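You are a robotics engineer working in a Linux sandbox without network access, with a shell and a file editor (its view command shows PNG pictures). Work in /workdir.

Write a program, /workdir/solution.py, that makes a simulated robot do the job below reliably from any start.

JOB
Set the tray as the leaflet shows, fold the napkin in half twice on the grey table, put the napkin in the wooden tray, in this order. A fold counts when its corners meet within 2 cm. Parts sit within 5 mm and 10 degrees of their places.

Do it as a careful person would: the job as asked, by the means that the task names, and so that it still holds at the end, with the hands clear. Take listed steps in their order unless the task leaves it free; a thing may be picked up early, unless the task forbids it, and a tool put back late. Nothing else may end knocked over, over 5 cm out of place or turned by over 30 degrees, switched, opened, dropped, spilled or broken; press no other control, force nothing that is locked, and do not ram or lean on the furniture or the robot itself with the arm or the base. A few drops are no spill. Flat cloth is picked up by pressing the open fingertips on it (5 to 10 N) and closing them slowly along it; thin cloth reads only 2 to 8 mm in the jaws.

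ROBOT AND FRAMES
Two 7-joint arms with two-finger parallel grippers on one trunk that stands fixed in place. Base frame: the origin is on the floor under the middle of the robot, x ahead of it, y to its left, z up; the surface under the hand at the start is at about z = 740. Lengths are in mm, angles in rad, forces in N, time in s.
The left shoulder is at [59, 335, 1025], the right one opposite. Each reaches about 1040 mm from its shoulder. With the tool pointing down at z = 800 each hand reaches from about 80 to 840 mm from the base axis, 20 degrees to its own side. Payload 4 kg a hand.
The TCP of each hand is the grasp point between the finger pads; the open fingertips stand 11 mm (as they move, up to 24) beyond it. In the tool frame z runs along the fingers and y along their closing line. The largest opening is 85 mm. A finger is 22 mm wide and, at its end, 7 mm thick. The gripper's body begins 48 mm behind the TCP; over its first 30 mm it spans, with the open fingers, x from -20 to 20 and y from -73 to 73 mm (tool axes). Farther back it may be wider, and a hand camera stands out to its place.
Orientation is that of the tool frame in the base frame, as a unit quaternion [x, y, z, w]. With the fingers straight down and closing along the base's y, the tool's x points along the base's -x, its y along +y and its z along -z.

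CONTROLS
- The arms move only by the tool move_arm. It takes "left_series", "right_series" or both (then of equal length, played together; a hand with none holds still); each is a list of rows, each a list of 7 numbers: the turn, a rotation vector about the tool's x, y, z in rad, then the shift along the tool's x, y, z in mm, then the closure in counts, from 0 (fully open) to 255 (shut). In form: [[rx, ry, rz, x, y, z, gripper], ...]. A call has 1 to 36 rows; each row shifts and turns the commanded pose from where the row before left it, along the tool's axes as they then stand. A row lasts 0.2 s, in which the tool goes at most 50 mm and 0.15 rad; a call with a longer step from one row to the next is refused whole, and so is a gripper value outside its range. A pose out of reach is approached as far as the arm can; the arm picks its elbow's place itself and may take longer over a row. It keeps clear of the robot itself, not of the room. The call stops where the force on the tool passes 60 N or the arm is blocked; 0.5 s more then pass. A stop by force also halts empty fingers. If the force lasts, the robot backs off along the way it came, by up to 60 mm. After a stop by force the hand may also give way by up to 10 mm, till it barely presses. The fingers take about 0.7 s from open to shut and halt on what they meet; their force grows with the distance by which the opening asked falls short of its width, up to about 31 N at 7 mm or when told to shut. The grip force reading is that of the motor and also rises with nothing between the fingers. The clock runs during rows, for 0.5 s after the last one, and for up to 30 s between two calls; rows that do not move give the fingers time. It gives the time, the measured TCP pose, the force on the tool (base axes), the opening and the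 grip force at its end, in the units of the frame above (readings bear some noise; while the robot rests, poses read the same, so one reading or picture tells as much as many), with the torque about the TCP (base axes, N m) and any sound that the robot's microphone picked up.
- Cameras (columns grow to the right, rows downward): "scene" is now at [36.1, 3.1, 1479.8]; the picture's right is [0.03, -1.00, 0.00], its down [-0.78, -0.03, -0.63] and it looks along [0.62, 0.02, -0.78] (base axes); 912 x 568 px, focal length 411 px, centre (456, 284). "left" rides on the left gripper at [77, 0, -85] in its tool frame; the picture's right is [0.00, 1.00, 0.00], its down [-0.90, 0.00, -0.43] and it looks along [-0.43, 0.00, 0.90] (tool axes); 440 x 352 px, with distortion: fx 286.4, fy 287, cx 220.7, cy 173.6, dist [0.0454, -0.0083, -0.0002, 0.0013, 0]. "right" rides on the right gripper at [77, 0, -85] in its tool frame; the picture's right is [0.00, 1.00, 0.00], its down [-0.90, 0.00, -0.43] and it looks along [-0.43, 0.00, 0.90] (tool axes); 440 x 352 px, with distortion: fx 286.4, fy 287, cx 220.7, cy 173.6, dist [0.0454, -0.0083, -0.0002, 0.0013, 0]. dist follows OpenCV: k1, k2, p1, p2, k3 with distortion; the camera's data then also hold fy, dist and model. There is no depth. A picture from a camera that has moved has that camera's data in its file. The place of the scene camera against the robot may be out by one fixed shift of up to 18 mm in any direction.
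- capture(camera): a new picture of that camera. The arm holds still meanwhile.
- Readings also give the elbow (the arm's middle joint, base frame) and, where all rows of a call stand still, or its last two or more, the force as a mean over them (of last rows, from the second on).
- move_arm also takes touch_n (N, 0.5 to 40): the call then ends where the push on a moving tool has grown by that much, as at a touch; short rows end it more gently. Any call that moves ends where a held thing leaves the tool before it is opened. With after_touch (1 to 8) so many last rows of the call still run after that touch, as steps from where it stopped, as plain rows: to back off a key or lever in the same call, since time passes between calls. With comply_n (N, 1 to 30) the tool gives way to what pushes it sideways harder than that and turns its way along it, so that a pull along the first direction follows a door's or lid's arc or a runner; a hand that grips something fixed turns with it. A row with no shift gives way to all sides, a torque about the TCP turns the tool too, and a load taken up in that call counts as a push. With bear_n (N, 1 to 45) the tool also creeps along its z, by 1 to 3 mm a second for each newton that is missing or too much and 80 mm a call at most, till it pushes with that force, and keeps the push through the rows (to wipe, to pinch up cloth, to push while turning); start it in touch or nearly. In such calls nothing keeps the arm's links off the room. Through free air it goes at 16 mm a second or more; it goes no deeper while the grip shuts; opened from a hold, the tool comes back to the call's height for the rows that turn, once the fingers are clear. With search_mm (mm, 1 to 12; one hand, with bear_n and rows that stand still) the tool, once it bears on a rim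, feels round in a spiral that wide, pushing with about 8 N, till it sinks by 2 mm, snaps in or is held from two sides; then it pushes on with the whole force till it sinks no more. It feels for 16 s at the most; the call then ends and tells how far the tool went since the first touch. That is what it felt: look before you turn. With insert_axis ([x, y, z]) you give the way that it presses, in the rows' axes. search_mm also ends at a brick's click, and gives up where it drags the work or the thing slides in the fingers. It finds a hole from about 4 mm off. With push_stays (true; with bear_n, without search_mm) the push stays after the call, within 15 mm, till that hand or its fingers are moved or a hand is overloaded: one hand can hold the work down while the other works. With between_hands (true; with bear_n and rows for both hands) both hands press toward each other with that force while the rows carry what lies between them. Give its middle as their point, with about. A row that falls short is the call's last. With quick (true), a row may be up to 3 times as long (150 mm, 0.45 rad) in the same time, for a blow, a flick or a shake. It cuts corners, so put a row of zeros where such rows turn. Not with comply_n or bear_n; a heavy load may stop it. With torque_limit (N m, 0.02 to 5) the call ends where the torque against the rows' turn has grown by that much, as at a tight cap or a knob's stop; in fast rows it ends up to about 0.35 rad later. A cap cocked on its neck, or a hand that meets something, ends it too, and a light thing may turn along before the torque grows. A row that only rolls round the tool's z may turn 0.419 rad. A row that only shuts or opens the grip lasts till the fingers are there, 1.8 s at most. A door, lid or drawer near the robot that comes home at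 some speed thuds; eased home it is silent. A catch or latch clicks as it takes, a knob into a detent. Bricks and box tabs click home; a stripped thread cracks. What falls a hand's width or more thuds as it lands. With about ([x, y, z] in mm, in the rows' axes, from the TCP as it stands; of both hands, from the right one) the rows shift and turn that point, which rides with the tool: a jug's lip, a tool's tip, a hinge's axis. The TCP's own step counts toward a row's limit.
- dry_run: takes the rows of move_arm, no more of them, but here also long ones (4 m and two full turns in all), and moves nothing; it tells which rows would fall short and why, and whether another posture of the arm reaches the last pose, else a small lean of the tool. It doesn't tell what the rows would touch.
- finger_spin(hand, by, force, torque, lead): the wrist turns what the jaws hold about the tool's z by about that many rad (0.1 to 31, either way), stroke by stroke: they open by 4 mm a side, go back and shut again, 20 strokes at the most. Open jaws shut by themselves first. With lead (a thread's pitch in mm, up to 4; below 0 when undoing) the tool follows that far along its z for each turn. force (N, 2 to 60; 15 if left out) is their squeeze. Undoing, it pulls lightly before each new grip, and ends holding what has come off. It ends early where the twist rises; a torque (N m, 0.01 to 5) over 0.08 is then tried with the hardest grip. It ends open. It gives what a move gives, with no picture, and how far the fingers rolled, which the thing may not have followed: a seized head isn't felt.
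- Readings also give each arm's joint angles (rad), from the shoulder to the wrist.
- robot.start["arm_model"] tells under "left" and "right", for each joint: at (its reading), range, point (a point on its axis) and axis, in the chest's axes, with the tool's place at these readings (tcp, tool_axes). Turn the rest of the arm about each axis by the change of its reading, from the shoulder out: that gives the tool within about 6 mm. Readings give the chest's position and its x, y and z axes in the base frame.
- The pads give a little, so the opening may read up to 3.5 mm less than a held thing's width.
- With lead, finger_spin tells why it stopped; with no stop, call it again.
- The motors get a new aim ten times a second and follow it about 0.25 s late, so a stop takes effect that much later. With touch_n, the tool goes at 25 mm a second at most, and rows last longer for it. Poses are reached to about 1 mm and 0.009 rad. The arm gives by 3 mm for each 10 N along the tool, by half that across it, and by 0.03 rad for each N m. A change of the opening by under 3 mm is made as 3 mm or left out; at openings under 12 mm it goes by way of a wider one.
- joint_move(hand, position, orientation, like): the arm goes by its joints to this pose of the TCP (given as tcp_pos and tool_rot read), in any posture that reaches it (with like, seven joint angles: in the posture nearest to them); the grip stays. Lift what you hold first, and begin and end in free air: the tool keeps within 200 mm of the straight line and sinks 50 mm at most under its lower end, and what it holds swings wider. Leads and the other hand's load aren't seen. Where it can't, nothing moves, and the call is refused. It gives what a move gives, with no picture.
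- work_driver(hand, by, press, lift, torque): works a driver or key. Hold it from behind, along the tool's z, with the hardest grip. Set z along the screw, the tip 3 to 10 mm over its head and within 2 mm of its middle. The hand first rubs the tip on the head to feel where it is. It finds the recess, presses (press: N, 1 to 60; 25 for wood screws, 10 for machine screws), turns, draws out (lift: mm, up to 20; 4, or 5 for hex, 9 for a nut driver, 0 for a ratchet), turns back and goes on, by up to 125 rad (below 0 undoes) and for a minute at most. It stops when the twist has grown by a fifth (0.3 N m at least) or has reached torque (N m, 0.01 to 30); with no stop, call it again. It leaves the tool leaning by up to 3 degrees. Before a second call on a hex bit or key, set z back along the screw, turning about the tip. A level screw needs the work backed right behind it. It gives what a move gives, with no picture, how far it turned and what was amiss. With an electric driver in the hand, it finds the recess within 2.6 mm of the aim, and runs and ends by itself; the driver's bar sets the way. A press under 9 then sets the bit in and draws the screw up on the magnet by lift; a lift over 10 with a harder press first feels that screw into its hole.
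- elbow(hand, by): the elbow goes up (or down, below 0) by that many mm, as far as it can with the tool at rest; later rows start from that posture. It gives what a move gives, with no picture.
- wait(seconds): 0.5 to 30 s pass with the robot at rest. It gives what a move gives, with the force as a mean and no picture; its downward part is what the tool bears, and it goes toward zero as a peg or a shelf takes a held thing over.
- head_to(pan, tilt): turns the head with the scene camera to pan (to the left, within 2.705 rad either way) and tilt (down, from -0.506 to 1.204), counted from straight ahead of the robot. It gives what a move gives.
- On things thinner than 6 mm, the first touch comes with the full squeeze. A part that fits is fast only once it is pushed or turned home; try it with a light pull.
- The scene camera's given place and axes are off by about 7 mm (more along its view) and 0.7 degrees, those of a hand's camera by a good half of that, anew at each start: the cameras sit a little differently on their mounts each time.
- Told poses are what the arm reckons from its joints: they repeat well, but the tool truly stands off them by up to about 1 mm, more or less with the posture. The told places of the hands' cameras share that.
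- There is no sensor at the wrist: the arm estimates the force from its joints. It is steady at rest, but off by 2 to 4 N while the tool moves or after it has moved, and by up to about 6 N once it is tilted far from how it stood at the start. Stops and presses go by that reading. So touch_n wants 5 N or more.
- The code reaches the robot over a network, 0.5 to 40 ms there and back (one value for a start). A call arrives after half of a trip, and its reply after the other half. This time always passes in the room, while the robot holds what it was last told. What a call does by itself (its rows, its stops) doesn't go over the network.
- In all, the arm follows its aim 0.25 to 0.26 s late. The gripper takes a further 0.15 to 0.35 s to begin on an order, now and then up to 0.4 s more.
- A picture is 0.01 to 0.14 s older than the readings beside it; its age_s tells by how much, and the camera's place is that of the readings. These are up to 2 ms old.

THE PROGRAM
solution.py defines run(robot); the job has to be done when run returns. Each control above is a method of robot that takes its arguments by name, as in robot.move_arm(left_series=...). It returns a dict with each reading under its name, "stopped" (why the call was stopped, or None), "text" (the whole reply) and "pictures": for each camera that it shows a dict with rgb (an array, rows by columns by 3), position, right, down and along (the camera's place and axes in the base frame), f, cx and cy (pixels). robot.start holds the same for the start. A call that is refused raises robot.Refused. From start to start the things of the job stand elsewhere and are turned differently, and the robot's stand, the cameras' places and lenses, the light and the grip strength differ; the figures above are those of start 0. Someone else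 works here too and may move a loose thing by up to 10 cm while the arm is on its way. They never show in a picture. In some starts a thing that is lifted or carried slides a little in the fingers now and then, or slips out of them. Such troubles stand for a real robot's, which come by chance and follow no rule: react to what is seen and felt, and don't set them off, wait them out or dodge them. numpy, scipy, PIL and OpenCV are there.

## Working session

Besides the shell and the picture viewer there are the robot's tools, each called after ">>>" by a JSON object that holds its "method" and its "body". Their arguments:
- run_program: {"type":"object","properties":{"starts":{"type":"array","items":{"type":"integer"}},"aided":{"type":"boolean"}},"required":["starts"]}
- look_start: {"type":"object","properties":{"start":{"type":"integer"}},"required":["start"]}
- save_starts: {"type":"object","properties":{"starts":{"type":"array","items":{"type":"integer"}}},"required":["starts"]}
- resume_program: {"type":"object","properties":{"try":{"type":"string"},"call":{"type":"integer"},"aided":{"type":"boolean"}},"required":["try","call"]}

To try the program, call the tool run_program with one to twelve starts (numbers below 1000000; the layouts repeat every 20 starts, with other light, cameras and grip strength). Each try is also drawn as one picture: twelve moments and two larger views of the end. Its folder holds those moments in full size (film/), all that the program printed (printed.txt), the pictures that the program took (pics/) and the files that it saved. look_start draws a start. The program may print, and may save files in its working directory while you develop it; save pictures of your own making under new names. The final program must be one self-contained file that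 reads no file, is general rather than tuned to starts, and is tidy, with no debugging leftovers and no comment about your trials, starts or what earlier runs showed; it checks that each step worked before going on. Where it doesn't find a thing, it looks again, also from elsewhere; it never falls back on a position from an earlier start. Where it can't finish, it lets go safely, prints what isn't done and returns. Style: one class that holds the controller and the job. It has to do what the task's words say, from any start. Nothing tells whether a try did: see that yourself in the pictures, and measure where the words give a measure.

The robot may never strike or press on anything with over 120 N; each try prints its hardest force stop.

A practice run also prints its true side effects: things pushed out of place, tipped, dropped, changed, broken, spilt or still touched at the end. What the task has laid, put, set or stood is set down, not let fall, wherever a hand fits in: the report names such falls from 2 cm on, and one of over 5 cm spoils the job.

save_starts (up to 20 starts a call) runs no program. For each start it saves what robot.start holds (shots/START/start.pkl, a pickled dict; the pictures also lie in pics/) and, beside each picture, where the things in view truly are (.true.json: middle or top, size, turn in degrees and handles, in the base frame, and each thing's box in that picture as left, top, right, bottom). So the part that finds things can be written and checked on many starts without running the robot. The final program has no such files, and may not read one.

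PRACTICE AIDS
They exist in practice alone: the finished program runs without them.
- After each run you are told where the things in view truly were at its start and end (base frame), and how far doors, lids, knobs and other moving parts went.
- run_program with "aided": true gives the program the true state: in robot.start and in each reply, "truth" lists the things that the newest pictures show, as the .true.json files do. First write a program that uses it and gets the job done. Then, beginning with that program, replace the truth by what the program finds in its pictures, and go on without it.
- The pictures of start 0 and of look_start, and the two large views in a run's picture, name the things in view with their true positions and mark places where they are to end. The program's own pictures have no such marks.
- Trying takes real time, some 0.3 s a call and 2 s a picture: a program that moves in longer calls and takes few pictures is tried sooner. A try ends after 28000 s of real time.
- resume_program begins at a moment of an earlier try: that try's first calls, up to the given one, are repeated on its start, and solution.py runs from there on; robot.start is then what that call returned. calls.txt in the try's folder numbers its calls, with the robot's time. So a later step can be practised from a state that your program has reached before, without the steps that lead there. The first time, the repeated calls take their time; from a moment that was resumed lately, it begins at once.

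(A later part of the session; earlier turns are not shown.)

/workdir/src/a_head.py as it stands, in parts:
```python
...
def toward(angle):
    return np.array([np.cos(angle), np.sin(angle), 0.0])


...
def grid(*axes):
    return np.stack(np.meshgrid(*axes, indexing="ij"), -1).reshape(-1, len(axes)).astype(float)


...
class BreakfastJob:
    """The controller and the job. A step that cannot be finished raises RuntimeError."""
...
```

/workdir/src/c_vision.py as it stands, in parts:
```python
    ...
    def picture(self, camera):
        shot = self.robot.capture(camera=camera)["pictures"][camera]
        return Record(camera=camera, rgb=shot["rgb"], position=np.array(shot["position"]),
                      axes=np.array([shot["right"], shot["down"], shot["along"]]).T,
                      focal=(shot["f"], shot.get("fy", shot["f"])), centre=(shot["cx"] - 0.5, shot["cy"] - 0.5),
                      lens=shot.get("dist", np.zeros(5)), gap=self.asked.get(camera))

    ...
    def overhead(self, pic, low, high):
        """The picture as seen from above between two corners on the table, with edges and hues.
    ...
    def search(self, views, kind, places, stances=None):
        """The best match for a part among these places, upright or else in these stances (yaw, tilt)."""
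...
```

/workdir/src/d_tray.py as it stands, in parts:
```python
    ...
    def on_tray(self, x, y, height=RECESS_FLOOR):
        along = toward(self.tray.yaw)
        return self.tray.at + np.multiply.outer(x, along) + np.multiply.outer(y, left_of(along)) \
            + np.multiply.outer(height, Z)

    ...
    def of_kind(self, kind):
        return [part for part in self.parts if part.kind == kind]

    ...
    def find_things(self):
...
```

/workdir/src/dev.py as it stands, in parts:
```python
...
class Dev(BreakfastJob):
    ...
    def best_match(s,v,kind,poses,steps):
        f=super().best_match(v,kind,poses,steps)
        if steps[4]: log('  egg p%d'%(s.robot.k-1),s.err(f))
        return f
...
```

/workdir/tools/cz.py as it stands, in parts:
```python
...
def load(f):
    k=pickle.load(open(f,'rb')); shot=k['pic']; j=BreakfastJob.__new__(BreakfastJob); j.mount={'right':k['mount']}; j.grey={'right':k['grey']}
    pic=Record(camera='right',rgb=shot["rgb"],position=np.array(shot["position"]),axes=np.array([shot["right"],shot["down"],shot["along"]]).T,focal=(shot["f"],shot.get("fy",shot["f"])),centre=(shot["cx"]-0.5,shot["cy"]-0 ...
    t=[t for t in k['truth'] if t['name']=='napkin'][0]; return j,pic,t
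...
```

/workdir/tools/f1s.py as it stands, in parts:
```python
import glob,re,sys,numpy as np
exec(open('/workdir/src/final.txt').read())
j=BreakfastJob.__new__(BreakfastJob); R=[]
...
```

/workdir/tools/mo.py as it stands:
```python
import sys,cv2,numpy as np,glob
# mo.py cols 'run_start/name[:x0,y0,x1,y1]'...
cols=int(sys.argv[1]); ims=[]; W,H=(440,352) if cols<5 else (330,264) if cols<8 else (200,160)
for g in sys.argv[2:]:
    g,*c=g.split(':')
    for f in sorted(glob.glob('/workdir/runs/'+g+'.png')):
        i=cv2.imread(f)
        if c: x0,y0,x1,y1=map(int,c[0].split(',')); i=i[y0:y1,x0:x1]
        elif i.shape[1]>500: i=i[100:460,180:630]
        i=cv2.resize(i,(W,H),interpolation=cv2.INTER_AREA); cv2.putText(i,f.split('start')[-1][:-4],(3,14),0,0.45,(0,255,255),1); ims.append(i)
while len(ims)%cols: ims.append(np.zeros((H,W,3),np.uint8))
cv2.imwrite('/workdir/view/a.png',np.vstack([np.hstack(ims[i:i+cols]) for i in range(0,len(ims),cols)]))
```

>>> {"method": "run_program", "body": {"starts": [400,401,402,403,404,405,406,407,408,409,410,411]}}

```text
start 400: the program ran to its end; ended at 682 s after 334 calls; force stops 0; side effects: none; picture: runs/063_start400/film.png
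truly, at the start (base frame, mm): breakfast tray middle [717.0, -252.0, 751.0], turned 100.0 degrees; egg cup middle [463.0, -140.0, 758.0], turned 90.0 degrees; boiled egg middle [499.0, 12.0, 772.0], turned 90.0 degrees; egg cup middle [531.0, -153.0, 758.0], turned 90.0 degrees; boiled egg middle [499.0, -62.0, 772.0], turned 90.0 degrees; egg spoon middle [493.0, -227.0, 748.0], turned -84.0 degrees; egg spoon middle [472.0, -289.0, 748.0], turned 102.0 degrees; salt pot middle [469.0, -373.0, 768.0], turned -24.0 degrees; pepper pot middle [415.0, -359.0, 768.0], turned 13.0 degrees; mustard pot middle [536.0, -370.0, 757.0], turned -4.0 degrees; mustard lid middle [480.0, 159.0, 754.0], turned 70.0 degrees; napkin middle [710.0, 268.0, 740.0], its own corners [[528.0, 395.0, 741.0], [582.0, 97.0, 741.0], [882.0, 146.0, 741.0], [827.0, 444.0, 741.0]], 100% lying open; grey table top [747.0, 34.0, 740.0], turned 90.0 degrees; wooden tray top [731.0, -330.0, 748.0], turned 100.0 degrees; pulp holder middle [499.0, -25.0, 749.0], turned 90.0 degrees
truly, at the end (base frame, mm): breakfast tray middle [717.0, -252.0, 751.0], turned 100.0 degrees; egg cup middle [704.0, -190.0, 770.0], turned 73.0 degrees; boiled egg middle [777.0, -179.0, 796.0], turned 64.0 degrees; egg cup middle [777.0, -179.0, 770.0], turned 83.0 degrees; boiled egg middle [705.0, -190.0, 796.0], turned 64.0 degrees; egg spoon middle [722.0, -90.0, 760.0], turned 99.0 degrees; egg spoon middle [729.0, -130.0, 760.0], turned 100.0 degrees; salt pot middle [632.0, -216.0, 780.0], turned 44.0 degrees; pepper pot middle [622.0, -167.0, 780.0], turned 85.0 degrees; mustard pot middle [613.0, -118.0, 769.0], turned 21.0 degrees; mustard lid middle [614.0, -118.0, 793.0], turned 36.0 degrees; napkin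 middle [725.0, -324.0, 751.0], its own corners [[648.0, -262.0, 751.0], [650.0, -264.0, 750.0], [649.0, -257.0, 749.0], [654.0, -253.0, 749.0]], 27% lying open; grey table top [747.0, 34.0, 740.0], turned 90.0 degrees; wooden tray top [731.0, -330.0, 748.0], turned 100.0 degrees; breakfast leaflet middle [976.0, -166.0, 873.0], turned -90.0 degrees

start 401: the program ran to its end; ended at 682 s after 350 calls; force stops 0; side effects: none; picture: runs/063_start401/film.png
truly, at the start (base frame, mm): breakfast tray middle [617.0, -150.0, 751.0], turned -84.0 degrees; egg cup middle [313.0, -157.0, 758.0], turned -179.0 degrees; boiled egg middle [379.0, 13.0, 772.0], turned 82.0 degrees; egg cup middle [415.0, -150.0, 758.0], turned -52.0 degrees; boiled egg middle [375.0, 215.0, 768.0], turned -179.0 degrees; egg spoon middle [311.0, -405.0, 748.0], turned 0.0 degrees; egg spoon middle [369.0, -254.0, 748.0], turned 91.0 degrees; salt pot middle [442.0, -372.0, 768.0], turned -102.0 degrees; pepper pot middle [362.0, -354.0, 768.0], turned 79.0 degrees; mustard pot middle [426.0, -319.0, 757.0], turned 95.0 degrees; mustard lid middle [357.0, 143.0, 754.0], turned -23.0 degrees; napkin middle [594.0, 258.0, 740.0], its own corners [[428.0, 405.0, 741.0], [447.0, 103.0, 741.0], [750.0, 117.0, 741.0], [731.0, 419.0, 741.0]], 100% lying open; grey table top [647.0, 34.0, 740.0], turned 90.0 degrees; wooden tray top [608.0, -70.0, 748.0], turned -84.0 degrees; pulp holder middle [374.0, -24.0, 749.0], turned 82.0 degrees; breakfast leaflet middle [876.0, -166.0, 873.0], turned -90.0 degrees
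truly, at the end (base frame, mm): breakfast tray middle [617.0, -150.0, 751.0], turned -84.0 degrees; egg cup middle [626.0, -213.0, 770.0], turned 156.0 degrees; boiled egg middle [553.0, -219.0, 796.0], turned 57.0 degrees; egg cup middle [553.0, -219.0, 770.0], turned -60.0 degrees; boiled egg middle [626.0, -214.0, 796.0], turned 129.0 degrees; egg spoon middle [564.0, -315.0, 766.0], turned 96.0 degrees; egg spoon middle [598.0, -270.0, 760.0], turned -83.0 degrees; salt pot middle [700.0, -191.0, 780.0], turned -42.0 degrees; pepper pot middle [706.0, -241.0, 780.0], turned 140.0 degrees; mustard pot middle [711.0, -291.0, 769.0], turned 120.0 degrees; mustard lid middle [712.0, -292.0, 793.0], turned -82.0 degrees; napkin middle [604.0, -64.0, 752.0], its own corners [[528.0, -1.0, 751.0], [534.0, -1.0, 750.0], [532.0, 9.0, 749.0], [537.0, 10.0, 749.0]], 27% lying open; grey table top [647.0, 34.0, 740.0], turned 90.0 degrees; wooden tray top [608.0, -70.0, 748.0], turned -84.0 degrees; breakfast leaflet middle [876.0, -166.0, 873.0], turned -90.0 degrees

start 402: the program ran to its end; ended at 922 s after 429 calls; force stops 0; side effects: none; picture: runs/063_start402/film.png
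truly, at the start (base frame, mm): breakfast tray middle [723.0, -246.0, 751.0], turned 87.0 degrees; egg cup middle [459.0, -159.0, 758.0], turned 90.0 degrees; boiled egg middle [490.0, -4.0, 772.0], turned 68.0 degrees; egg cup middle [531.0, -153.0, 758.0], turned 90.0 degrees; boiled egg middle [662.0, 8.0, 768.0], turned 123.0 degrees; egg spoon middle [497.0, -217.0, 748.0], turned -89.0 degrees; egg spoon middle [479.0, -279.0, 748.0], turned -95.0 degrees; salt pot middle [550.0, -377.0, 768.0], turned 169.0 degrees; pepper pot middle [434.0, -357.0, 768.0], turned 46.0 degrees; mustard pot middle [491.0, -345.0, 757.0], turned 95.0 degrees; mustard lid middle [473.0, 147.0, 754.0], turned 60.0 degrees; napkin middle [712.0, 258.0, 740.0], its own corners [[587.0, 441.0, 741.0], [533.0, 143.0, 741.0], [830.0, 83.0, 741.0], [885.0, 381.0, 741.0]], 100% lying open; grey table top [747.0, 34.0, 740.0], turned 90.0 degrees; wooden tray top [719.0, -326.0, 748.0], turned 87.0 degrees; pulp holder middle [476.0, -38.0, 749.0], turned 68.0 degrees
truly, at the end (base frame, mm): breakfast tray middle [723.0, -246.0, 751.0], turned 87.0 degrees; egg cup middle [724.0, -185.0, 770.0], turned 68.0 degrees; boiled egg middle [799.0, -188.0, 796.0], turned 43.0 degrees; egg cup middle [799.0, -188.0, 770.0], turned 81.0 degrees; boiled egg middle [724.0, -185.0, 796.0], turned 171.0 degrees; egg spoon middle [768.0, -90.0, 760.0], turned 87.0 degrees; egg spoon middle [765.0, -131.0, 760.0], turned 87.0 degrees; salt pot middle [647.0, -192.0, 780.0], turned -132.0 degrees; pepper pot middle [650.0, -142.0, 780.0], turned 97.0 degrees; mustard pot middle [653.0, -92.0, 769.0], turned 121.0 degrees; mustard lid middle [654.0, -92.0, 793.0], turned 35.0 degrees; napkin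 middle [714.0, -328.0, 751.0], its own corners [[657.0, -248.0, 751.0], [658.0, -249.0, 750.0], [651.0, -246.0, 749.0], [657.0, -244.0, 749.0]], 27% lying open; grey table top [747.0, 34.0, 740.0], turned 90.0 degrees; wooden tray top [719.0, -326.0, 748.0], turned 87.0 degrees; breakfast leaflet middle [983.0, -125.0, 873.0], turned -89.0 degrees

start 403: the program ran to its end; ended at 793 s after 376 calls; force stops 0; side effects: none; picture: runs/063_start403/film.png
truly, at the start (base frame, mm): breakfast tray middle [603.0, -129.0, 751.0], turned -91.0 degrees; egg cup middle [537.0, -404.0, 758.0], turned 169.0 degrees; boiled egg middle [355.0, 156.0, 768.0], turned 179.0 degrees; egg cup middle [406.0, -152.0, 758.0], turned 102.0 degrees; boiled egg middle [369.0, -68.0, 772.0], turned 92.0 degrees; egg spoon middle [354.0, -217.0, 748.0], turned 82.0 degrees; egg spoon middle [395.0, -264.0, 748.0], turned -88.0 degrees; salt pot middle [369.0, -375.0, 768.0], turned -112.0 degrees; pepper pot middle [370.0, -316.0, 768.0], turned -131.0 degrees; mustard pot middle [435.0, -346.0, 757.0], turned -53.0 degrees; mustard lid middle [302.0, 87.0, 754.0], turned -159.0 degrees; napkin middle [601.0, 273.0, 740.0], its own corners [[424.0, 407.0, 741.0], [466.0, 108.0, 741.0], [768.0, 144.0, 741.0], [726.0, 444.0, 741.0]], 100% lying open; grey table top [647.0, 34.0, 740.0], turned 90.0 degrees; wooden tray top [604.0, -49.0, 748.0], turned -91.0 degrees; pulp holder middle [368.0, -31.0, 749.0], turned 92.0 degrees; breakfast leaflet middle [853.0, -160.0, 873.0], turned -87.0 degrees
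truly, at the end (base frame, mm): breakfast tray middle [603.0, -129.0, 751.0], turned -91.0 degrees; egg cup middle [532.0, -190.0, 770.0], turned -167.0 degrees; boiled egg middle [604.0, -190.0, 796.0], turned 136.0 degrees; egg cup middle [604.0, -190.0, 770.0], turned 93.0 degrees; boiled egg middle [532.0, -190.0, 796.0], turned 63.0 degrees; egg spoon middle [567.0, -286.0, 760.0], turned -91.0 degrees; egg spoon middle [567.0, -247.0, 760.0], turned -92.0 degrees; salt pot middle [681.0, -181.0, 780.0], turned -61.0 degrees; pepper pot middle [679.0, -232.0, 780.0], turned -91.0 degrees; mustard pot middle [678.0, -280.0, 769.0], turned -44.0 degrees; mustard lid middle [679.0, -280.0, 793.0], turned 149.0 degrees; napkin middle [601.0, -47.0, 751.0], its own corners [[536.0, 29.0, 751.0], [534.0, 28.0, 750.0], [535.0, 30.0, 749.0], [539.0, 31.0, 749.0]], 27% lying open; grey table top [647.0, 34.0, 740.0], turned 90.0 degrees; wooden tray top [604.0, -49.0, 748.0], turned -91.0 degrees; breakfast leaflet middle [853.0, -160.0, 873.0], turned -87.0 degrees

start 404: the program ran to its end; ended at 691 s after 350 calls; force stops 0; side effects: none; picture: runs/063_start404/film.png
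truly, at the start (base frame, mm): breakfast tray middle [572.0, -165.0, 751.0], turned -84.0 degrees; egg cup middle [310.0, -127.0, 758.0], turned 23.0 degrees; boiled egg middle [369.0, 46.0, 772.0], turned 89.0 degrees; egg cup middle [399.0, -145.0, 758.0], turned 91.0 degrees; boiled egg middle [289.0, 62.0, 768.0], turned -154.0 degrees; egg spoon middle [369.0, -223.0, 748.0], turned -90.0 degrees; egg spoon middle [355.0, -280.0, 748.0], turned -89.0 degrees; salt pot middle [351.0, -337.0, 768.0], turned 45.0 degrees; pepper pot middle [273.0, -414.0, 768.0], turned 68.0 degrees; mustard pot middle [370.0, -398.0, 757.0], turned 17.0 degrees; mustard lid middle [305.0, 192.0, 754.0], turned 4.0 degrees; napkin middle [570.0, 256.0, 740.0], its own corners [[405.0, 405.0, 741.0], [421.0, 103.0, 741.0], [725.0, 113.0, 741.0], [709.0, 415.0, 741.0]], 100% lying open; grey table top [597.0, 33.0, 740.0], turned 90.0 degrees; wooden tray top [564.0, -86.0, 748.0], turned -84.0 degrees; pulp holder middle [368.0, 9.0, 749.0], turned 89.0 degrees; breakfast leaflet middle [828.0, -180.0, 873.0], turned -91.0 degrees
truly, at the end (base frame, mm): breakfast tray middle [572.0, -166.0, 751.0], turned -84.0 degrees; egg cup middle [581.0, -227.0, 770.0], turned -4.0 degrees; boiled egg middle [507.0, -235.0, 796.0], turned 46.0 degrees; egg cup middle [507.0, -235.0, 770.0], turned 74.0 degrees; boiled egg middle [580.0, -228.0, 796.0], turned 155.0 degrees; egg spoon middle [554.0, -327.0, 760.0], turned -84.0 degrees; egg spoon middle [548.0, -287.0, 760.0], turned -84.0 degrees; salt pot middle [654.0, -208.0, 780.0], turned 96.0 degrees; pepper pot middle [660.0, -258.0, 780.0], turned 156.0 degrees; mustard pot middle [664.0, -308.0, 769.0], turned 42.0 degrees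; mustard lid middle [665.0, -309.0, 793.0], turned -65.0 degrees; napkin middle [561.0, -81.0, 752.0], its own corners [[488.0, -14.0, 750.0], [491.0, -13.0, 750.0], [487.0, -11.0, 749.0], [491.0, -10.0, 749.0]], 27% lying open; grey table top [597.0, 33.0, 740.0], turned 90.0 degrees; wooden tray top [564.0, -86.0, 748.0], turned -84.0 degrees; breakfast leaflet middle [828.0, -180.0, 873.0], turned -91.0 degrees

start 405: the program ran to its end; ended at 642 s after 320 calls; force stops 0; side effects: none; picture: runs/063_start405/film.png
truly, at the start (base frame, mm): breakfast tray middle [644.0, -90.0, 751.0], turned 87.0 degrees; egg cup middle [410.0, -52.0, 758.0], turned 84.0 degrees; boiled egg middle [449.0, 97.0, 772.0], turned 69.0 degrees; egg cup middle [481.0, -54.0, 758.0], turned 90.0 degrees; boiled egg middle [412.0, 276.0, 768.0], turned -155.0 degrees; egg spoon middle [445.0, -116.0, 748.0], turned -92.0 degrees; egg spoon middle [436.0, -166.0, 748.0], turned -96.0 degrees; salt pot middle [449.0, -222.0, 768.0], turned 5.0 degrees; pepper pot middle [387.0, -270.0, 768.0], turned -178.0 degrees; mustard pot middle [452.0, -294.0, 757.0], turned -106.0 degrees; mustard lid middle [411.0, 200.0, 754.0], turned -10.0 degrees; napkin middle [635.0, 379.0, 740.0], its own corners [[461.0, 516.0, 741.0], [497.0, 216.0, 741.0], [799.0, 247.0, 741.0], [763.0, 547.0, 741.0]], 100% lying open; grey table top [697.0, 134.0, 740.0], turned 90.0 degrees; wooden tray top [640.0, -170.0, 748.0], turned 87.0 degrees; pulp holder middle [436.0, 62.0, 749.0], turned 69.0 degrees
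truly, at the end (base frame, mm): breakfast tray middle [644.0, -90.0, 751.0], turned 87.0 degrees; egg cup middle [644.0, -28.0, 770.0], turned 68.0 degrees; boiled egg middle [718.0, -32.0, 796.0], turned 43.0 degrees; egg cup middle [718.0, -32.0, 770.0], turned 81.0 degrees; boiled egg middle [644.0, -27.0, 796.0], turned 170.0 degrees; egg spoon middle [684.0, 66.0, 760.0], turned 87.0 degrees; egg spoon middle [683.0, 26.0, 760.0], turned 87.0 degrees; salt pot middle [568.0, -37.0, 780.0], turned 32.0 degrees; pepper pot middle [571.0, 13.0, 780.0], turned -135.0 degrees; mustard pot middle [574.0, 61.0, 769.0], turned -100.0 degrees; mustard lid middle [573.0, 60.0, 793.0], turned -58.0 degrees; napkin middle [636.0, -162.0, 752.0], its own corners [[573.0, -83.0, 751.0], [575.0, -86.0, 750.0], [575.0, -82.0, 749.0], [579.0, -82.0, 749.0]], 27% lying open; grey table top [697.0, 134.0, 740.0], turned 90.0 degrees; wooden tray top [640.0, -170.0, 748.0], turned 87.0 degrees

start 406: the program ran to its end; ended at 639 s after 323 calls; force stops 0; side effects: none; picture: runs/063_start406/film.png
truly, at the start (base frame, mm): breakfast tray middle [580.0, -93.0, 751.0], turned 93.0 degrees; egg cup middle [398.0, -15.0, 758.0], turned 114.0 degrees; boiled egg middle [313.0, 108.0, 772.0], turned 85.0 degrees; egg cup middle [374.0, -98.0, 758.0], turned 99.0 degrees; boiled egg middle [306.0, 34.0, 772.0], turned 85.0 degrees; egg spoon middle [320.0, -165.0, 748.0], turned -84.0 degrees; egg spoon middle [323.0, -381.0, 748.0], turned 171.0 degrees; salt pot middle [334.0, -277.0, 768.0], turned -170.0 degrees; pepper pot middle [419.0, -210.0, 768.0], turned -90.0 degrees; mustard pot middle [393.0, -312.0, 757.0], turned 60.0 degrees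; mustard lid middle [308.0, 180.0, 754.0], turned -77.0 degrees; napkin middle [512.0, 347.0, 740.0], its own corners [[354.0, 503.0, 741.0], [357.0, 200.0, 741.0], [660.0, 198.0, 741.0], [657.0, 500.0, 741.0]], 100% lying open; grey table top [597.0, 84.0, 740.0], turned 90.0 degrees; wooden tray top [584.0, -173.0, 748.0], turned 93.0 degrees; breakfast leaflet middle [827.0, -97.0, 873.0], turned -92.0 degrees; pulp holder middle [309.0, 71.0, 749.0], turned 85.0 degrees
truly, at the end (base frame, mm): breakfast tray middle [580.0, -93.0, 751.0], turned 93.0 degrees; egg cup middle [647.0, -27.0, 770.0], turned 97.0 degrees; boiled egg middle [575.0, -30.0, 796.0], turned 59.0 degrees; egg cup middle [575.0, -30.0, 770.0], turned 99.0 degrees; boiled egg middle [647.0, -27.0, 796.0], turned 50.0 degrees; egg spoon middle [609.0, 27.0, 760.0], turned 93.0 degrees; egg spoon middle [606.0, 67.0, 760.0], turned 93.0 degrees; salt pot middle [500.0, -48.0, 780.0], turned -126.0 degrees; pepper pot middle [497.0, 3.0, 780.0], turned -55.0 degrees; mustard pot middle [494.0, 53.0, 769.0], turned 103.0 degrees; mustard lid middle [494.0, 54.0, 793.0], turned -93.0 degrees; napkin middle [581.0, -167.0, 752.0], its own corners [[519.0, -93.0, 751.0], [511.0, -93.0, 750.0], [514.0, -91.0, 749.0], [520.0, -91.0, 749.0]], 27% lying open; grey table top [597.0, 84.0, 740.0], turned 90.0 degrees; wooden tray top [584.0, -173.0, 748.0], turned 93.0 degrees; breakfast leaflet middle [827.0, -97.0, 873.0], turned -92.0 degrees

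start 407: the program ran to its end; ended at 666 s after 329 calls; force stops 0; side effects: none; picture: runs/063_start407/film.png
truly, at the start (base frame, mm): breakfast tray middle [738.0, -137.0, 751.0], turned -88.0 degrees; egg cup middle [564.0, -81.0, 758.0], turned 61.0 degrees; boiled egg middle [480.0, 39.0, 772.0], turned 93.0 degrees; egg cup middle [471.0, -121.0, 758.0], turned 69.0 degrees; boiled egg middle [484.0, -35.0, 772.0], turned 93.0 degrees; egg spoon middle [493.0, -193.0, 748.0], turned -94.0 degrees; egg spoon middle [516.0, -247.0, 748.0], turned -89.0 degrees; salt pot middle [565.0, -369.0, 768.0], turned -133.0 degrees; pepper pot middle [497.0, -316.0, 768.0], turned 82.0 degrees; mustard pot middle [500.0, -376.0, 757.0], turned -2.0 degrees; mustard lid middle [459.0, 127.0, 754.0], turned -15.0 degrees; napkin middle [715.0, 256.0, 740.0], its own corners [[585.0, 436.0, 741.0], [538.0, 137.0, 741.0], [838.0, 84.0, 741.0], [884.0, 383.0, 741.0]], 100% lying open; grey table top [747.0, 34.0, 740.0], turned 90.0 degrees; wooden tray top [736.0, -57.0, 748.0], turned -88.0 degrees; pulp holder middle [482.0, 2.0, 749.0], turned 93.0 degrees
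truly, at the end (base frame, mm): breakfast tray middle [738.0, -137.0, 751.0], turned -88.0 degrees; egg cup middle [669.0, -202.0, 770.0], turned 44.0 degrees; boiled egg middle [742.0, -199.0, 796.0], turned 59.0 degrees; egg cup middle [742.0, -199.0, 770.0], turned 52.0 degrees; boiled egg middle [669.0, -201.0, 796.0], turned 67.0 degrees; egg spoon middle [710.0, -296.0, 760.0], turned -88.0 degrees; egg spoon middle [708.0, -256.0, 760.0], turned -88.0 degrees; salt pot middle [818.0, -184.0, 780.0], turned -133.0 degrees; pepper pot middle [821.0, -234.0, 780.0], turned 81.0 degrees; mustard pot middle [822.0, -285.0, 769.0], turned -37.0 degrees; mustard lid middle [823.0, -285.0, 793.0], turned -67.0 degrees; napkin middle [729.0, -53.0, 751.0], its own corners [[659.0, 21.0, 751.0], [663.0, 21.0, 750.0], [665.0, 23.0, 749.0], [670.0, 22.0, 749.0]], 27% lying open; grey table top [747.0, 34.0, 740.0], turned 90.0 degrees; wooden tray top [736.0, -57.0, 748.0], turned -88.0 degrees; breakfast leaflet middle [974.0, -164.0, 873.0], turned -91.0 degrees

start 408: the program ran to its end; ended at 652 s after 330 calls; force stops 0; side effects: none; picture: runs/063_start408/film.png
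truly, at the start (base frame, mm): breakfast tray middle [635.0, -83.0, 751.0], turned -87.0 degrees; egg cup middle [359.0, -103.0, 758.0], turned 90.0 degrees; boiled egg middle [372.0, 47.0, 772.0], turned 110.0 degrees; egg cup middle [437.0, -108.0, 758.0], turned 85.0 degrees; boiled egg middle [397.0, -23.0, 772.0], turned 110.0 degrees; egg spoon middle [410.0, -165.0, 748.0], turned -93.0 degrees; egg spoon middle [346.0, -247.0, 748.0], turned 22.0 degrees; salt pot middle [433.0, -264.0, 768.0], turned 97.0 degrees; pepper pot middle [520.0, -342.0, 768.0], turned -120.0 degrees; mustard pot middle [360.0, -338.0, 757.0], turned -166.0 degrees; mustard lid middle [342.0, 256.0, 754.0], turned -36.0 degrees; napkin middle [562.0, 340.0, 740.0], its own corners [[389.0, 479.0, 741.0], [422.0, 179.0, 741.0], [725.0, 207.0, 741.0], [691.0, 507.0, 741.0]], 100% lying open; grey table top [647.0, 84.0, 740.0], turned 90.0 degrees; wooden tray top [630.0, -3.0, 748.0], turned -87.0 degrees; pulp holder middle [385.0, 12.0, 749.0], turned 110.0 degrees; breakfast leaflet middle [876.0, -116.0, 873.0], turned -90.0 degrees
truly, at the end (base frame, mm): breakfast tray middle [635.0, -83.0, 751.0], turned -87.0 degrees; egg cup middle [640.0, -145.0, 770.0], turned 65.0 degrees; boiled egg middle [640.0, -145.0, 796.0], turned 75.0 degrees; egg cup middle [566.0, -149.0, 770.0], turned 50.0 degrees; boiled egg middle [565.0, -149.0, 796.0], turned 92.0 degrees; egg spoon middle [608.0, -203.0, 760.0], turned -87.0 degrees; egg spoon middle [612.0, -242.0, 760.0], turned -87.0 degrees; salt pot middle [716.0, -129.0, 780.0], turned 139.0 degrees; pepper pot middle [719.0, -180.0, 780.0], turned -60.0 degrees; mustard pot middle [721.0, -230.0, 769.0], turned 174.0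 degrees; mustard lid middle [721.0, -229.0, 793.0], turned -88.0 degrees; napkin middle [628.0, 6.0, 751.0], its own corners [[551.0, 74.0, 750.0], [550.0, 72.0, 749.0], [561.0, 77.0, 750.0], [563.0, 76.0, 749.0]], 27% lying open; grey table top [647.0, 84.0, 740.0], turned 90.0 degrees; wooden tray top [630.0, -3.0, 748.0], turned -87.0 degrees; breakfast leaflet middle [876.0, -116.0, 873.0], turned -90.0 degrees

start 409: the program ran to its end; ended at 673 s after 329 calls; force stops 0; side effects: none; picture: runs/063_start409/film.png
truly, at the start (base frame, mm): breakfast tray middle [732.0, -153.0, 751.0], turned -92.0 degrees; egg cup middle [449.0, -112.0, 758.0], turned -99.0 degrees; boiled egg middle [538.0, 18.0, 772.0], turned 94.0 degrees; egg cup middle [558.0, -134.0, 758.0], turned 99.0 degrees; boiled egg middle [543.0, -56.0, 772.0], turned 94.0 degrees; egg spoon middle [519.0, -205.0, 748.0], turned -99.0 degrees; egg spoon middle [494.0, -260.0, 748.0], turned -90.0 degrees; salt pot middle [466.0, -349.0, 768.0], turned -73.0 degrees; pepper pot middle [473.0, -405.0, 768.0], turned -174.0 degrees; mustard pot middle [570.0, -339.0, 757.0], turned -60.0 degrees; mustard lid middle [474.0, 97.0, 754.0], turned -102.0 degrees; napkin middle [697.0, 264.0, 740.0], its own corners [[605.0, 465.0, 741.0], [501.0, 181.0, 741.0], [784.0, 72.0, 741.0], [887.0, 356.0, 741.0]], 100% lying open; grey table top [747.0, 34.0, 740.0], turned 90.0 degrees; wooden tray top [735.0, -73.0, 748.0], turned -92.0 degrees; pulp holder middle [541.0, -19.0, 749.0], turned 94.0 degrees
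truly, at the end (base frame, mm): breakfast tray middle [732.0, -153.0, 751.0], turned -92.0 degrees; egg cup middle [732.0, -216.0, 770.0], turned -116.0 degrees; boiled egg middle [658.0, -213.0, 796.0], turned 68.0 degrees; egg cup middle [658.0, -213.0, 770.0], turned 49.0 degrees; boiled egg middle [732.0, -216.0, 796.0], turned 67.0 degrees; egg spoon middle [694.0, -270.0, 760.0], turned -92.0 degrees; egg spoon middle [693.0, -310.0, 760.0], turned -92.0 degrees; salt pot middle [808.0, -207.0, 780.0], turned -73.0 degrees; pepper pot middle [806.0, -257.0, 780.0], turned -68.0 degrees; mustard pot middle [804.0, -307.0, 769.0], turned -59.0 degrees; mustard lid middle [804.0, -309.0, 793.0], turned -136.0 degrees; napkin middle [734.0, -71.0, 751.0], its own corners [[669.0, 8.0, 751.0], [672.0, 8.0, 750.0], [671.0, 8.0, 750.0], [675.0, 7.0, 749.0]], 26% lying open; grey table top [747.0, 34.0, 740.0], turned 90.0 degrees; wooden tray top [735.0, -73.0, 748.0], turned -92.0 degrees; breakfast leaflet middle [977.0, -152.0, 873.0], turned -91.0 degrees

start 410: the program ran to its end; ended at 669 s after 339 calls; force stops 0; side effects: none; picture: runs/063_start410/film.png
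truly, at the start (base frame, mm): breakfast tray middle [565.0, -252.0, 751.0], turned -87.0 degrees; egg cup middle [305.0, -129.0, 758.0], turned 85.0 degrees; boiled egg middle [323.0, 37.0, 772.0], turned 117.0 degrees; egg cup middle [389.0, -147.0, 758.0], turned 82.0 degrees; boiled egg middle [357.0, -28.0, 772.0], turned 117.0 degrees; egg spoon middle [323.0, -211.0, 748.0], turned -97.0 degrees; egg spoon middle [323.0, -263.0, 748.0], turned -89.0 degrees; salt pot middle [266.0, -346.0, 768.0], turned 148.0 degrees; pepper pot middle [339.0, -336.0, 768.0], turned -153.0 degrees; mustard pot middle [394.0, -398.0, 757.0], turned 138.0 degrees; mustard lid middle [491.0, 25.0, 754.0], turned -176.0 degrees; napkin middle [532.0, 280.0, 740.0], its own corners [[361.0, 422.0, 741.0], [390.0, 121.0, 741.0], [693.0, 143.0, 741.0], [664.0, 444.0, 741.0]], 100% lying open; grey table top [597.0, 33.0, 740.0], turned 90.0 degrees; wooden tray top [561.0, -172.0, 748.0], turned -87.0 degrees; pulp holder middle [340.0, 5.0, 749.0], turned 117.0 degrees; breakfast leaflet middle [830.0, -84.0, 873.0], turned -91.0 degrees
truly, at the end (base frame, mm): breakfast tray middle [565.0, -252.0, 751.0], turned -87.0 degrees; egg cup middle [569.0, -315.0, 770.0], turned 45.0 degrees; boiled egg middle [569.0, -315.0, 796.0], turned 57.0 degrees; egg cup middle [496.0, -317.0, 770.0], turned 56.0 degrees; boiled egg middle [495.0, -317.0, 796.0], turned 75.0 degrees; egg spoon middle [536.0, -372.0, 760.0], turned -87.0 degrees; egg spoon middle [539.0, -412.0, 760.0], turned -87.0 degrees; salt pot middle [645.0, -299.0, 780.0], turned -161.0 degrees; pepper pot middle [647.0, -348.0, 780.0], turned 156.0 degrees; mustard pot middle [649.0, -399.0, 769.0], turned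 138.0 degrees; mustard lid middle [651.0, -398.0, 793.0], turned 133.0 degrees; napkin middle [557.0, -167.0, 752.0], its own corners [[487.0, -95.0, 751.0], [491.0, -96.0, 750.0], [490.0, -91.0, 749.0], [494.0, -90.0, 749.0]], 26% lying open; grey table top [597.0, 33.0, 740.0], turned 90.0 degrees; wooden tray top [561.0, -172.0, 748.0], turned -87.0 degrees; breakfast leaflet middle [830.0, -84.0, 873.0], turned -91.0 degrees

start 411: the program ran to its end; ended at 683 s after 337 calls; force stops 0; side effects: none; picture: runs/063_start411/film.png
truly, at the start (base frame, mm): breakfast tray middle [612.0, -140.0, 751.0], turned -97.0 degrees; egg cup middle [347.0, -126.0, 758.0], turned 89.0 degrees; boiled egg middle [404.0, 36.0, 772.0], turned 81.0 degrees; egg cup middle [426.0, -120.0, 758.0], turned 74.0 degrees; boiled egg middle [392.0, -37.0, 772.0], turned 81.0 degrees; egg spoon middle [368.0, -216.0, 748.0], turned -96.0 degrees; egg spoon middle [399.0, -262.0, 748.0], turned -92.0 degrees; salt pot middle [415.0, -379.0, 768.0], turned -39.0 degrees; pepper pot middle [329.0, -402.0, 768.0], turned 175.0 degrees; mustard pot middle [341.0, -324.0, 757.0], turned -32.0 degrees; mustard lid middle [350.0, 147.0, 754.0], turned -135.0 degrees; napkin middle [577.0, 242.0, 740.0], its own corners [[417.0, 396.0, 741.0], [424.0, 93.0, 741.0], [727.0, 94.0, 741.0], [721.0, 397.0, 741.0]], 100% lying open; grey table top [647.0, 34.0, 740.0], turned 90.0 degrees; wooden tray top [621.0, -60.0, 748.0], turned -97.0 degrees; pulp holder middle [398.0, 0.0, 749.0], turned 81.0 degrees; breakfast leaflet middle [870.0, -178.0, 873.0], turned -90.0 degrees
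truly, at the end (base frame, mm): breakfast tray middle [612.0, -140.0, 751.0], turned -97.0 degrees; egg cup middle [605.0, -201.0, 770.0], turned 72.0 degrees; boiled egg middle [605.0, -201.0, 796.0], turned 56.0 degrees; egg cup middle [532.0, -193.0, 770.0], turned 58.0 degrees; boiled egg middle [532.0, -193.0, 796.0], turned 55.0 degrees; egg spoon middle [564.0, -252.0, 760.0], turned -96.0 degrees; egg spoon middle [561.0, -293.0, 760.0], turned -97.0 degrees; salt pot middle [685.0, -199.0, 780.0], turned 11.0 degrees; pepper pot middle [679.0, -248.0, 780.0], turned -140.0 degrees; mustard pot middle [672.0, -299.0, 769.0], turned -58.0 degrees; mustard lid middle [672.0, -298.0, 793.0], turned 165.0 degrees; napkin middle [617.0, -57.0, 752.0], its own corners [[563.0, 25.0, 751.0], [563.0, 22.0, 750.0], [564.0, 32.0, 749.0], [569.0, 33.0, 749.0]], 28% lying open; grey table top [647.0, 34.0, 740.0], turned 90.0 degrees; wooden tray top [621.0, -60.0, 748.0], turned -97.0 degrees; breakfast leaflet middle [870.0, -178.0, 873.0], turned -90.0 degrees
```

```bash
cd /workdir; cat runs/063_*/printed.txt | head; ls runs/063_start401/pics | head -100 | tr '\n' ' '; ls runs/063_start401
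```

```text
000_left.json 000_left.png 000_right.json 000_right.png 000_scene.json 000_scene.png 006_scene.json 006_scene.png 009_right.json 009_right.png 011_right.json 011_right.png 014_right.json 014_right.png 020_right.json 020_right.png 025_right.json 025_right.png 030_right.json 030_right.png 035_right.json 035_right.png 038_right.json 038_right.png 041_right.json 041_right.png 043_right.json 043_right.png 045_right.json 045_right.png 048_right.json 048_right.png 050_right.json 050_right.png 052_right.json 052_right.png 055_right.json 055_right.png 058_right.json 058_right.png 060_right.json 060_right.png 064_right.json 064_right.png 071_right.json 071_right.png 079_right.json 079_right.png 081_right.json 081_right.png 089_right.json 089_right.png 096_right.json 096_right.png 098_right.json 098_right.png 105_right.json 105_right.png 112_right.json 112_right.png 116_right.json 116_right.png 123_right.json 123_right.png 129_right.json 129_right.png 133_right.json 133_right.png 140_right.json 140_right.png 146_right.json 146_right.png 150_right.json 150_right.png 156_right.json 156_right.png 163_right.json 163_right.png 166_right.json 166_right.png 173_right.json 173_right.png 181_right.json 181_right.png 184_right.json 184_right.png 186_right.json 186_right.png 189_right.json 189_right.png 196_right.json 196_right.png 204_right.json 204_right.png 206_right.json 206_right.png 208_right.json 208_right.png 212_right.json 212_right.png calls.txt
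film
film.png
pics
printed.txt
solution.py
```

View /workdir/runs/063_start401/film.png

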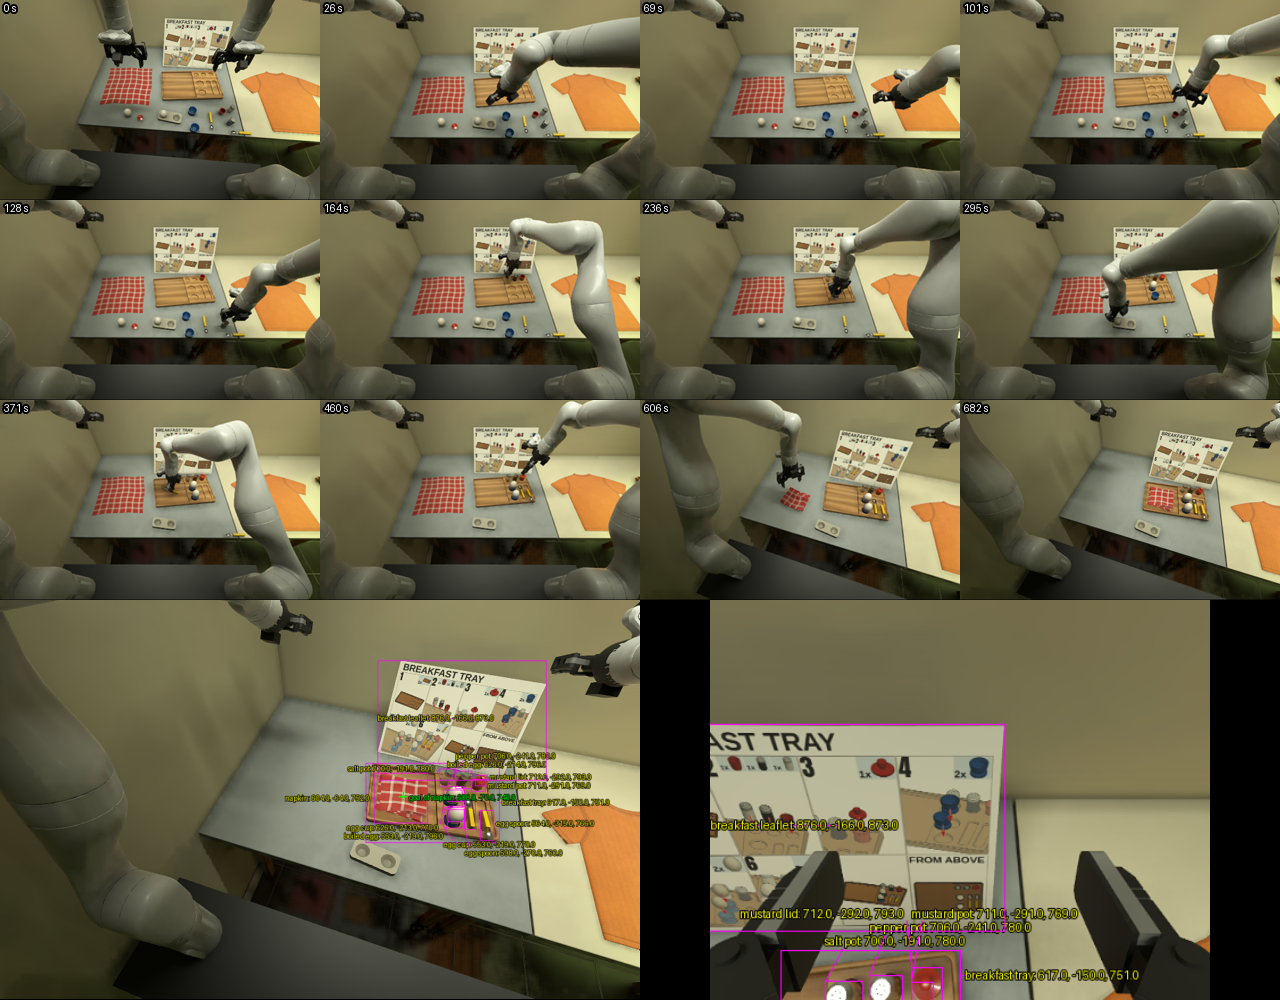

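```bash
cd /workdir; ls runs/063_start401/pics/*.png | xargs -n1 basename | tr '\n' ' ' | cut -c600-; python3 tools/mo.py 4 '063_start401/pics/04[13]_right' '063_start401/pics/18[469]_right' '063_start401/pics/196_right' '063_start401/pics/20?_right' '063_start401/pics/2[1-5]?_right'; cat runs/063_start401/pics/184_right.json
```

```text
g 186_right.png 189_right.png 196_right.png 204_right.png 206_right.png 208_right.png 212_right.png 218_right.png 228_right.png 235_right.png 241_right.png 246_right.png 252_right.png 269_right.png 273_right.png 280_right.png 286_right.png 289_right.png 292_right.png 295_scene.png 297_right.png 300_right.png 324_right.png 331_right.png 335_right.png 346_right.png 360_right.png 371_right.png 394_right.png 
{"position": [753.3, -183.8, 986.4], "right": [0.2137, -0.9769, 0.001], "down": [-0.8055, -0.1757, 0.566], "along": [-0.5528, -0.1217, -0.8244], "f": 286.4, "cx": 220.7, "cy": 173.6, "fy": 287.0, "dist": [0.0454, -0.0083, -0.0002, 0.0013, 0], "model": "radial", "age_s": 0.04}
```

View /workdir/view/a.png

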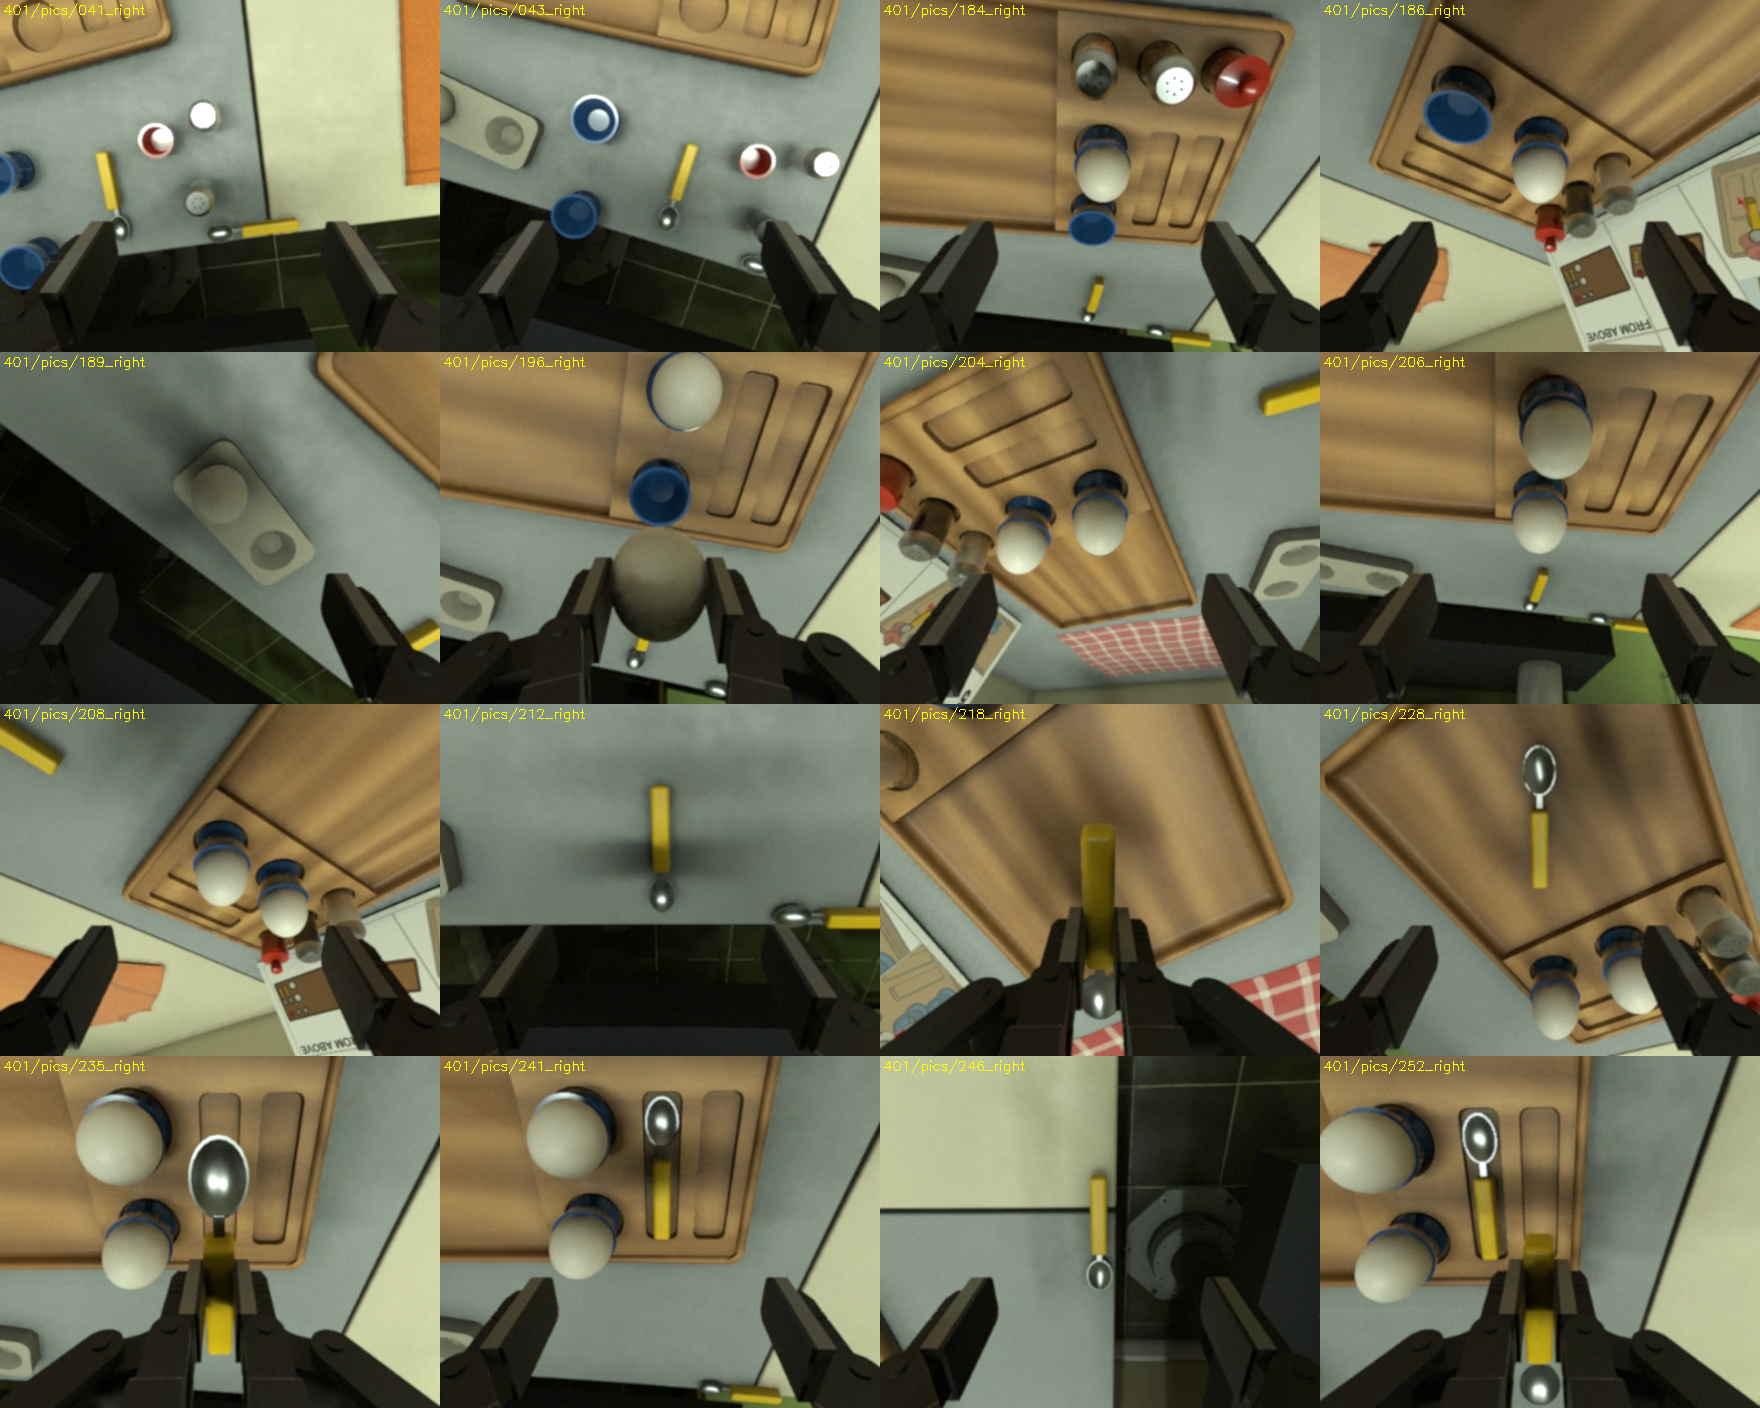

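```bash
cd /workdir; cat > tools/rp.py <<'E'
import glob,json,sys,numpy as np
exec(open('/workdir/src/final.txt').read())
class Fake:
    def __init__(s,d):
        s.fs=[f for f in sorted(glob.glob(d+'/pics/*.png')) if not f.split('/')[-1].startswith('000')]; s.i=0; s.start={}; s.d=d
    def shot(s,f):
        p=json.load(open(f[:-3]+'json')); p['rgb']=cv2.imread(f)[:,:,::-1].copy(); return p
    def capture(s,camera):
        f=s.fs[s.i]; s.i+=1; assert camera in f,(f,camera); return {'pictures':{camera:s.shot(f)}}
    def head_to(s,**k): return {}
    def goto(s,n): s.i=[i for i,f in enumerate(s.fs) if '/%03d_'%n in f][0]
def replay(d):
    j=BreakfastJob(Fake('/workdir/runs/'+d)); j.travel=lambda *a,**k:None; j.views=[]; sv=j.survey
    def survey():
        v=sv(); j.views+=v; j.front0=j.front; return v
    j.survey=survey; j.find_things(); return j
E
cat > /tmp/a.py <<'E'
exec(open('/workdir/tools/rp.py').read())
j=replay('063_start401'); print(j.front0,j.front)
for p in j.of_kind('spoon'): print(p)
def both(views,p):
    q=j.best_match(views,'spoon',np.array([[*(p.at-41*toward(p.yaw)),p.yaw+np.pi,0]]),(1,1,0,0.02,0)); print('  ',p.at.round(),round(p.yaw,2),round(p.score,2),'flipped',q.at.round(),round(q.score,2))
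for p in j.of_kind('spoon'): both(j.views,p)
p=j.of_kind('spoon')[1]
for n,at in((246,p.at),(269,None),(273,None),(280,None),(286,None),(289,None),(292,None)):
    j.robot.goto(n); pic=j.picture('right'); at=j.on_tray(158,-32.8) if at is None else at
    v=j.overhead(pic,at-110,at+110); sh=np.arange(-12,13,1.5); print(n); both([v],j.search([v],'spoon',at+grid(sh,sh,[0])))
E
python3 /tmp/a.py;  python3 tools/mo.py 3 '063_start401/pics/2[6-9]?_right'; sed -n '252,292p' runs/063_start401/calls.txt | tr '\n' ';'
```

```text
301.0 300.0
namespace(kind='spoon', at=array([ 368.67, -254.33,  740.  ]), yaw=np.float64(3.137400000000001), tilt=np.float64(0.0), score=np.float64(0.7032259446172183))
namespace(kind='spoon', at=array([ 310.2 , -446.51,  740.  ]), yaw=np.float64(4.705600000000001), tilt=np.float64(0.0), score=np.float64(0.5783197196844992))
   [ 369. -254.  740.] 3.14 0.7 flipped [ 410. -254.  740.] 0.46
   [ 310. -447.  740.] 4.71 0.58 flipped [ 310. -405.  740.] 0.6
246
   [ 311. -446.  740.] 4.67 0.4 flipped [ 310. -405.  740.] 0.64
269
   [ 600. -311.  752.] 0.12 0.52 flipped [ 556. -317.  752.] 0.52
273
   [ 600. -312.  752.] 0.12 0.48 flipped [ 559. -316.  752.] 0.55
280
   [ 594. -313.  752.] 0.16 0.26 flipped [ 550. -321.  752.] 0.26
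286
   [ 604. -311.  752.] 0.11 0.5 flipped [ 561. -315.  752.] 0.52
289
   [ 602. -311.  752.] 0.13 0.49 flipped [ 562. -316.  752.] 0.6
292
   [ 602. -311.  752.] 0.16 0.51 flipped [ 561. -317.  752.] 0.63
252 460.3 s joint_move;253 460.3 s capture;254 461.5 s joint_move;255 462.7 s head_to;256 462.7 s capture;257 465.1 s joint_move;258 465.1 s capture;259 469.4 s joint_move;260 476.1 s joint_move;261 476.1 s capture;262 479.2 s move_arm;263 480.7 s move_arm;264 488.6 s move_arm;265 490.1 s move_arm;266 493.5 s move_arm;267 497.4 s move_arm;268 498.6 s move_arm;269 500.1 s move_arm;270 502.2 s move_arm;271 503.5 s elbow;272 504.4 s move_arm;273 505.2 s move_arm;274 506.5 s move_arm;275 507.6 s move_arm;276 508.7 s elbow;277 509.9 s move_arm;278 511.4 s move_arm;279 512.7 s move_arm;280 513.6 s move_arm;281 516.6 s joint_move;282 525.8 s joint_move;283 525.9 s capture;284 532.0 s joint_move;285 534.0 s move_arm;286 535.5 s move_arm;287 540.8 s move_arm;288 541.5 s move_arm;289 542.4 s joint_move;290 542.4 s capture;291 543.5 s move_arm;292 544.3 s joint_move;
```

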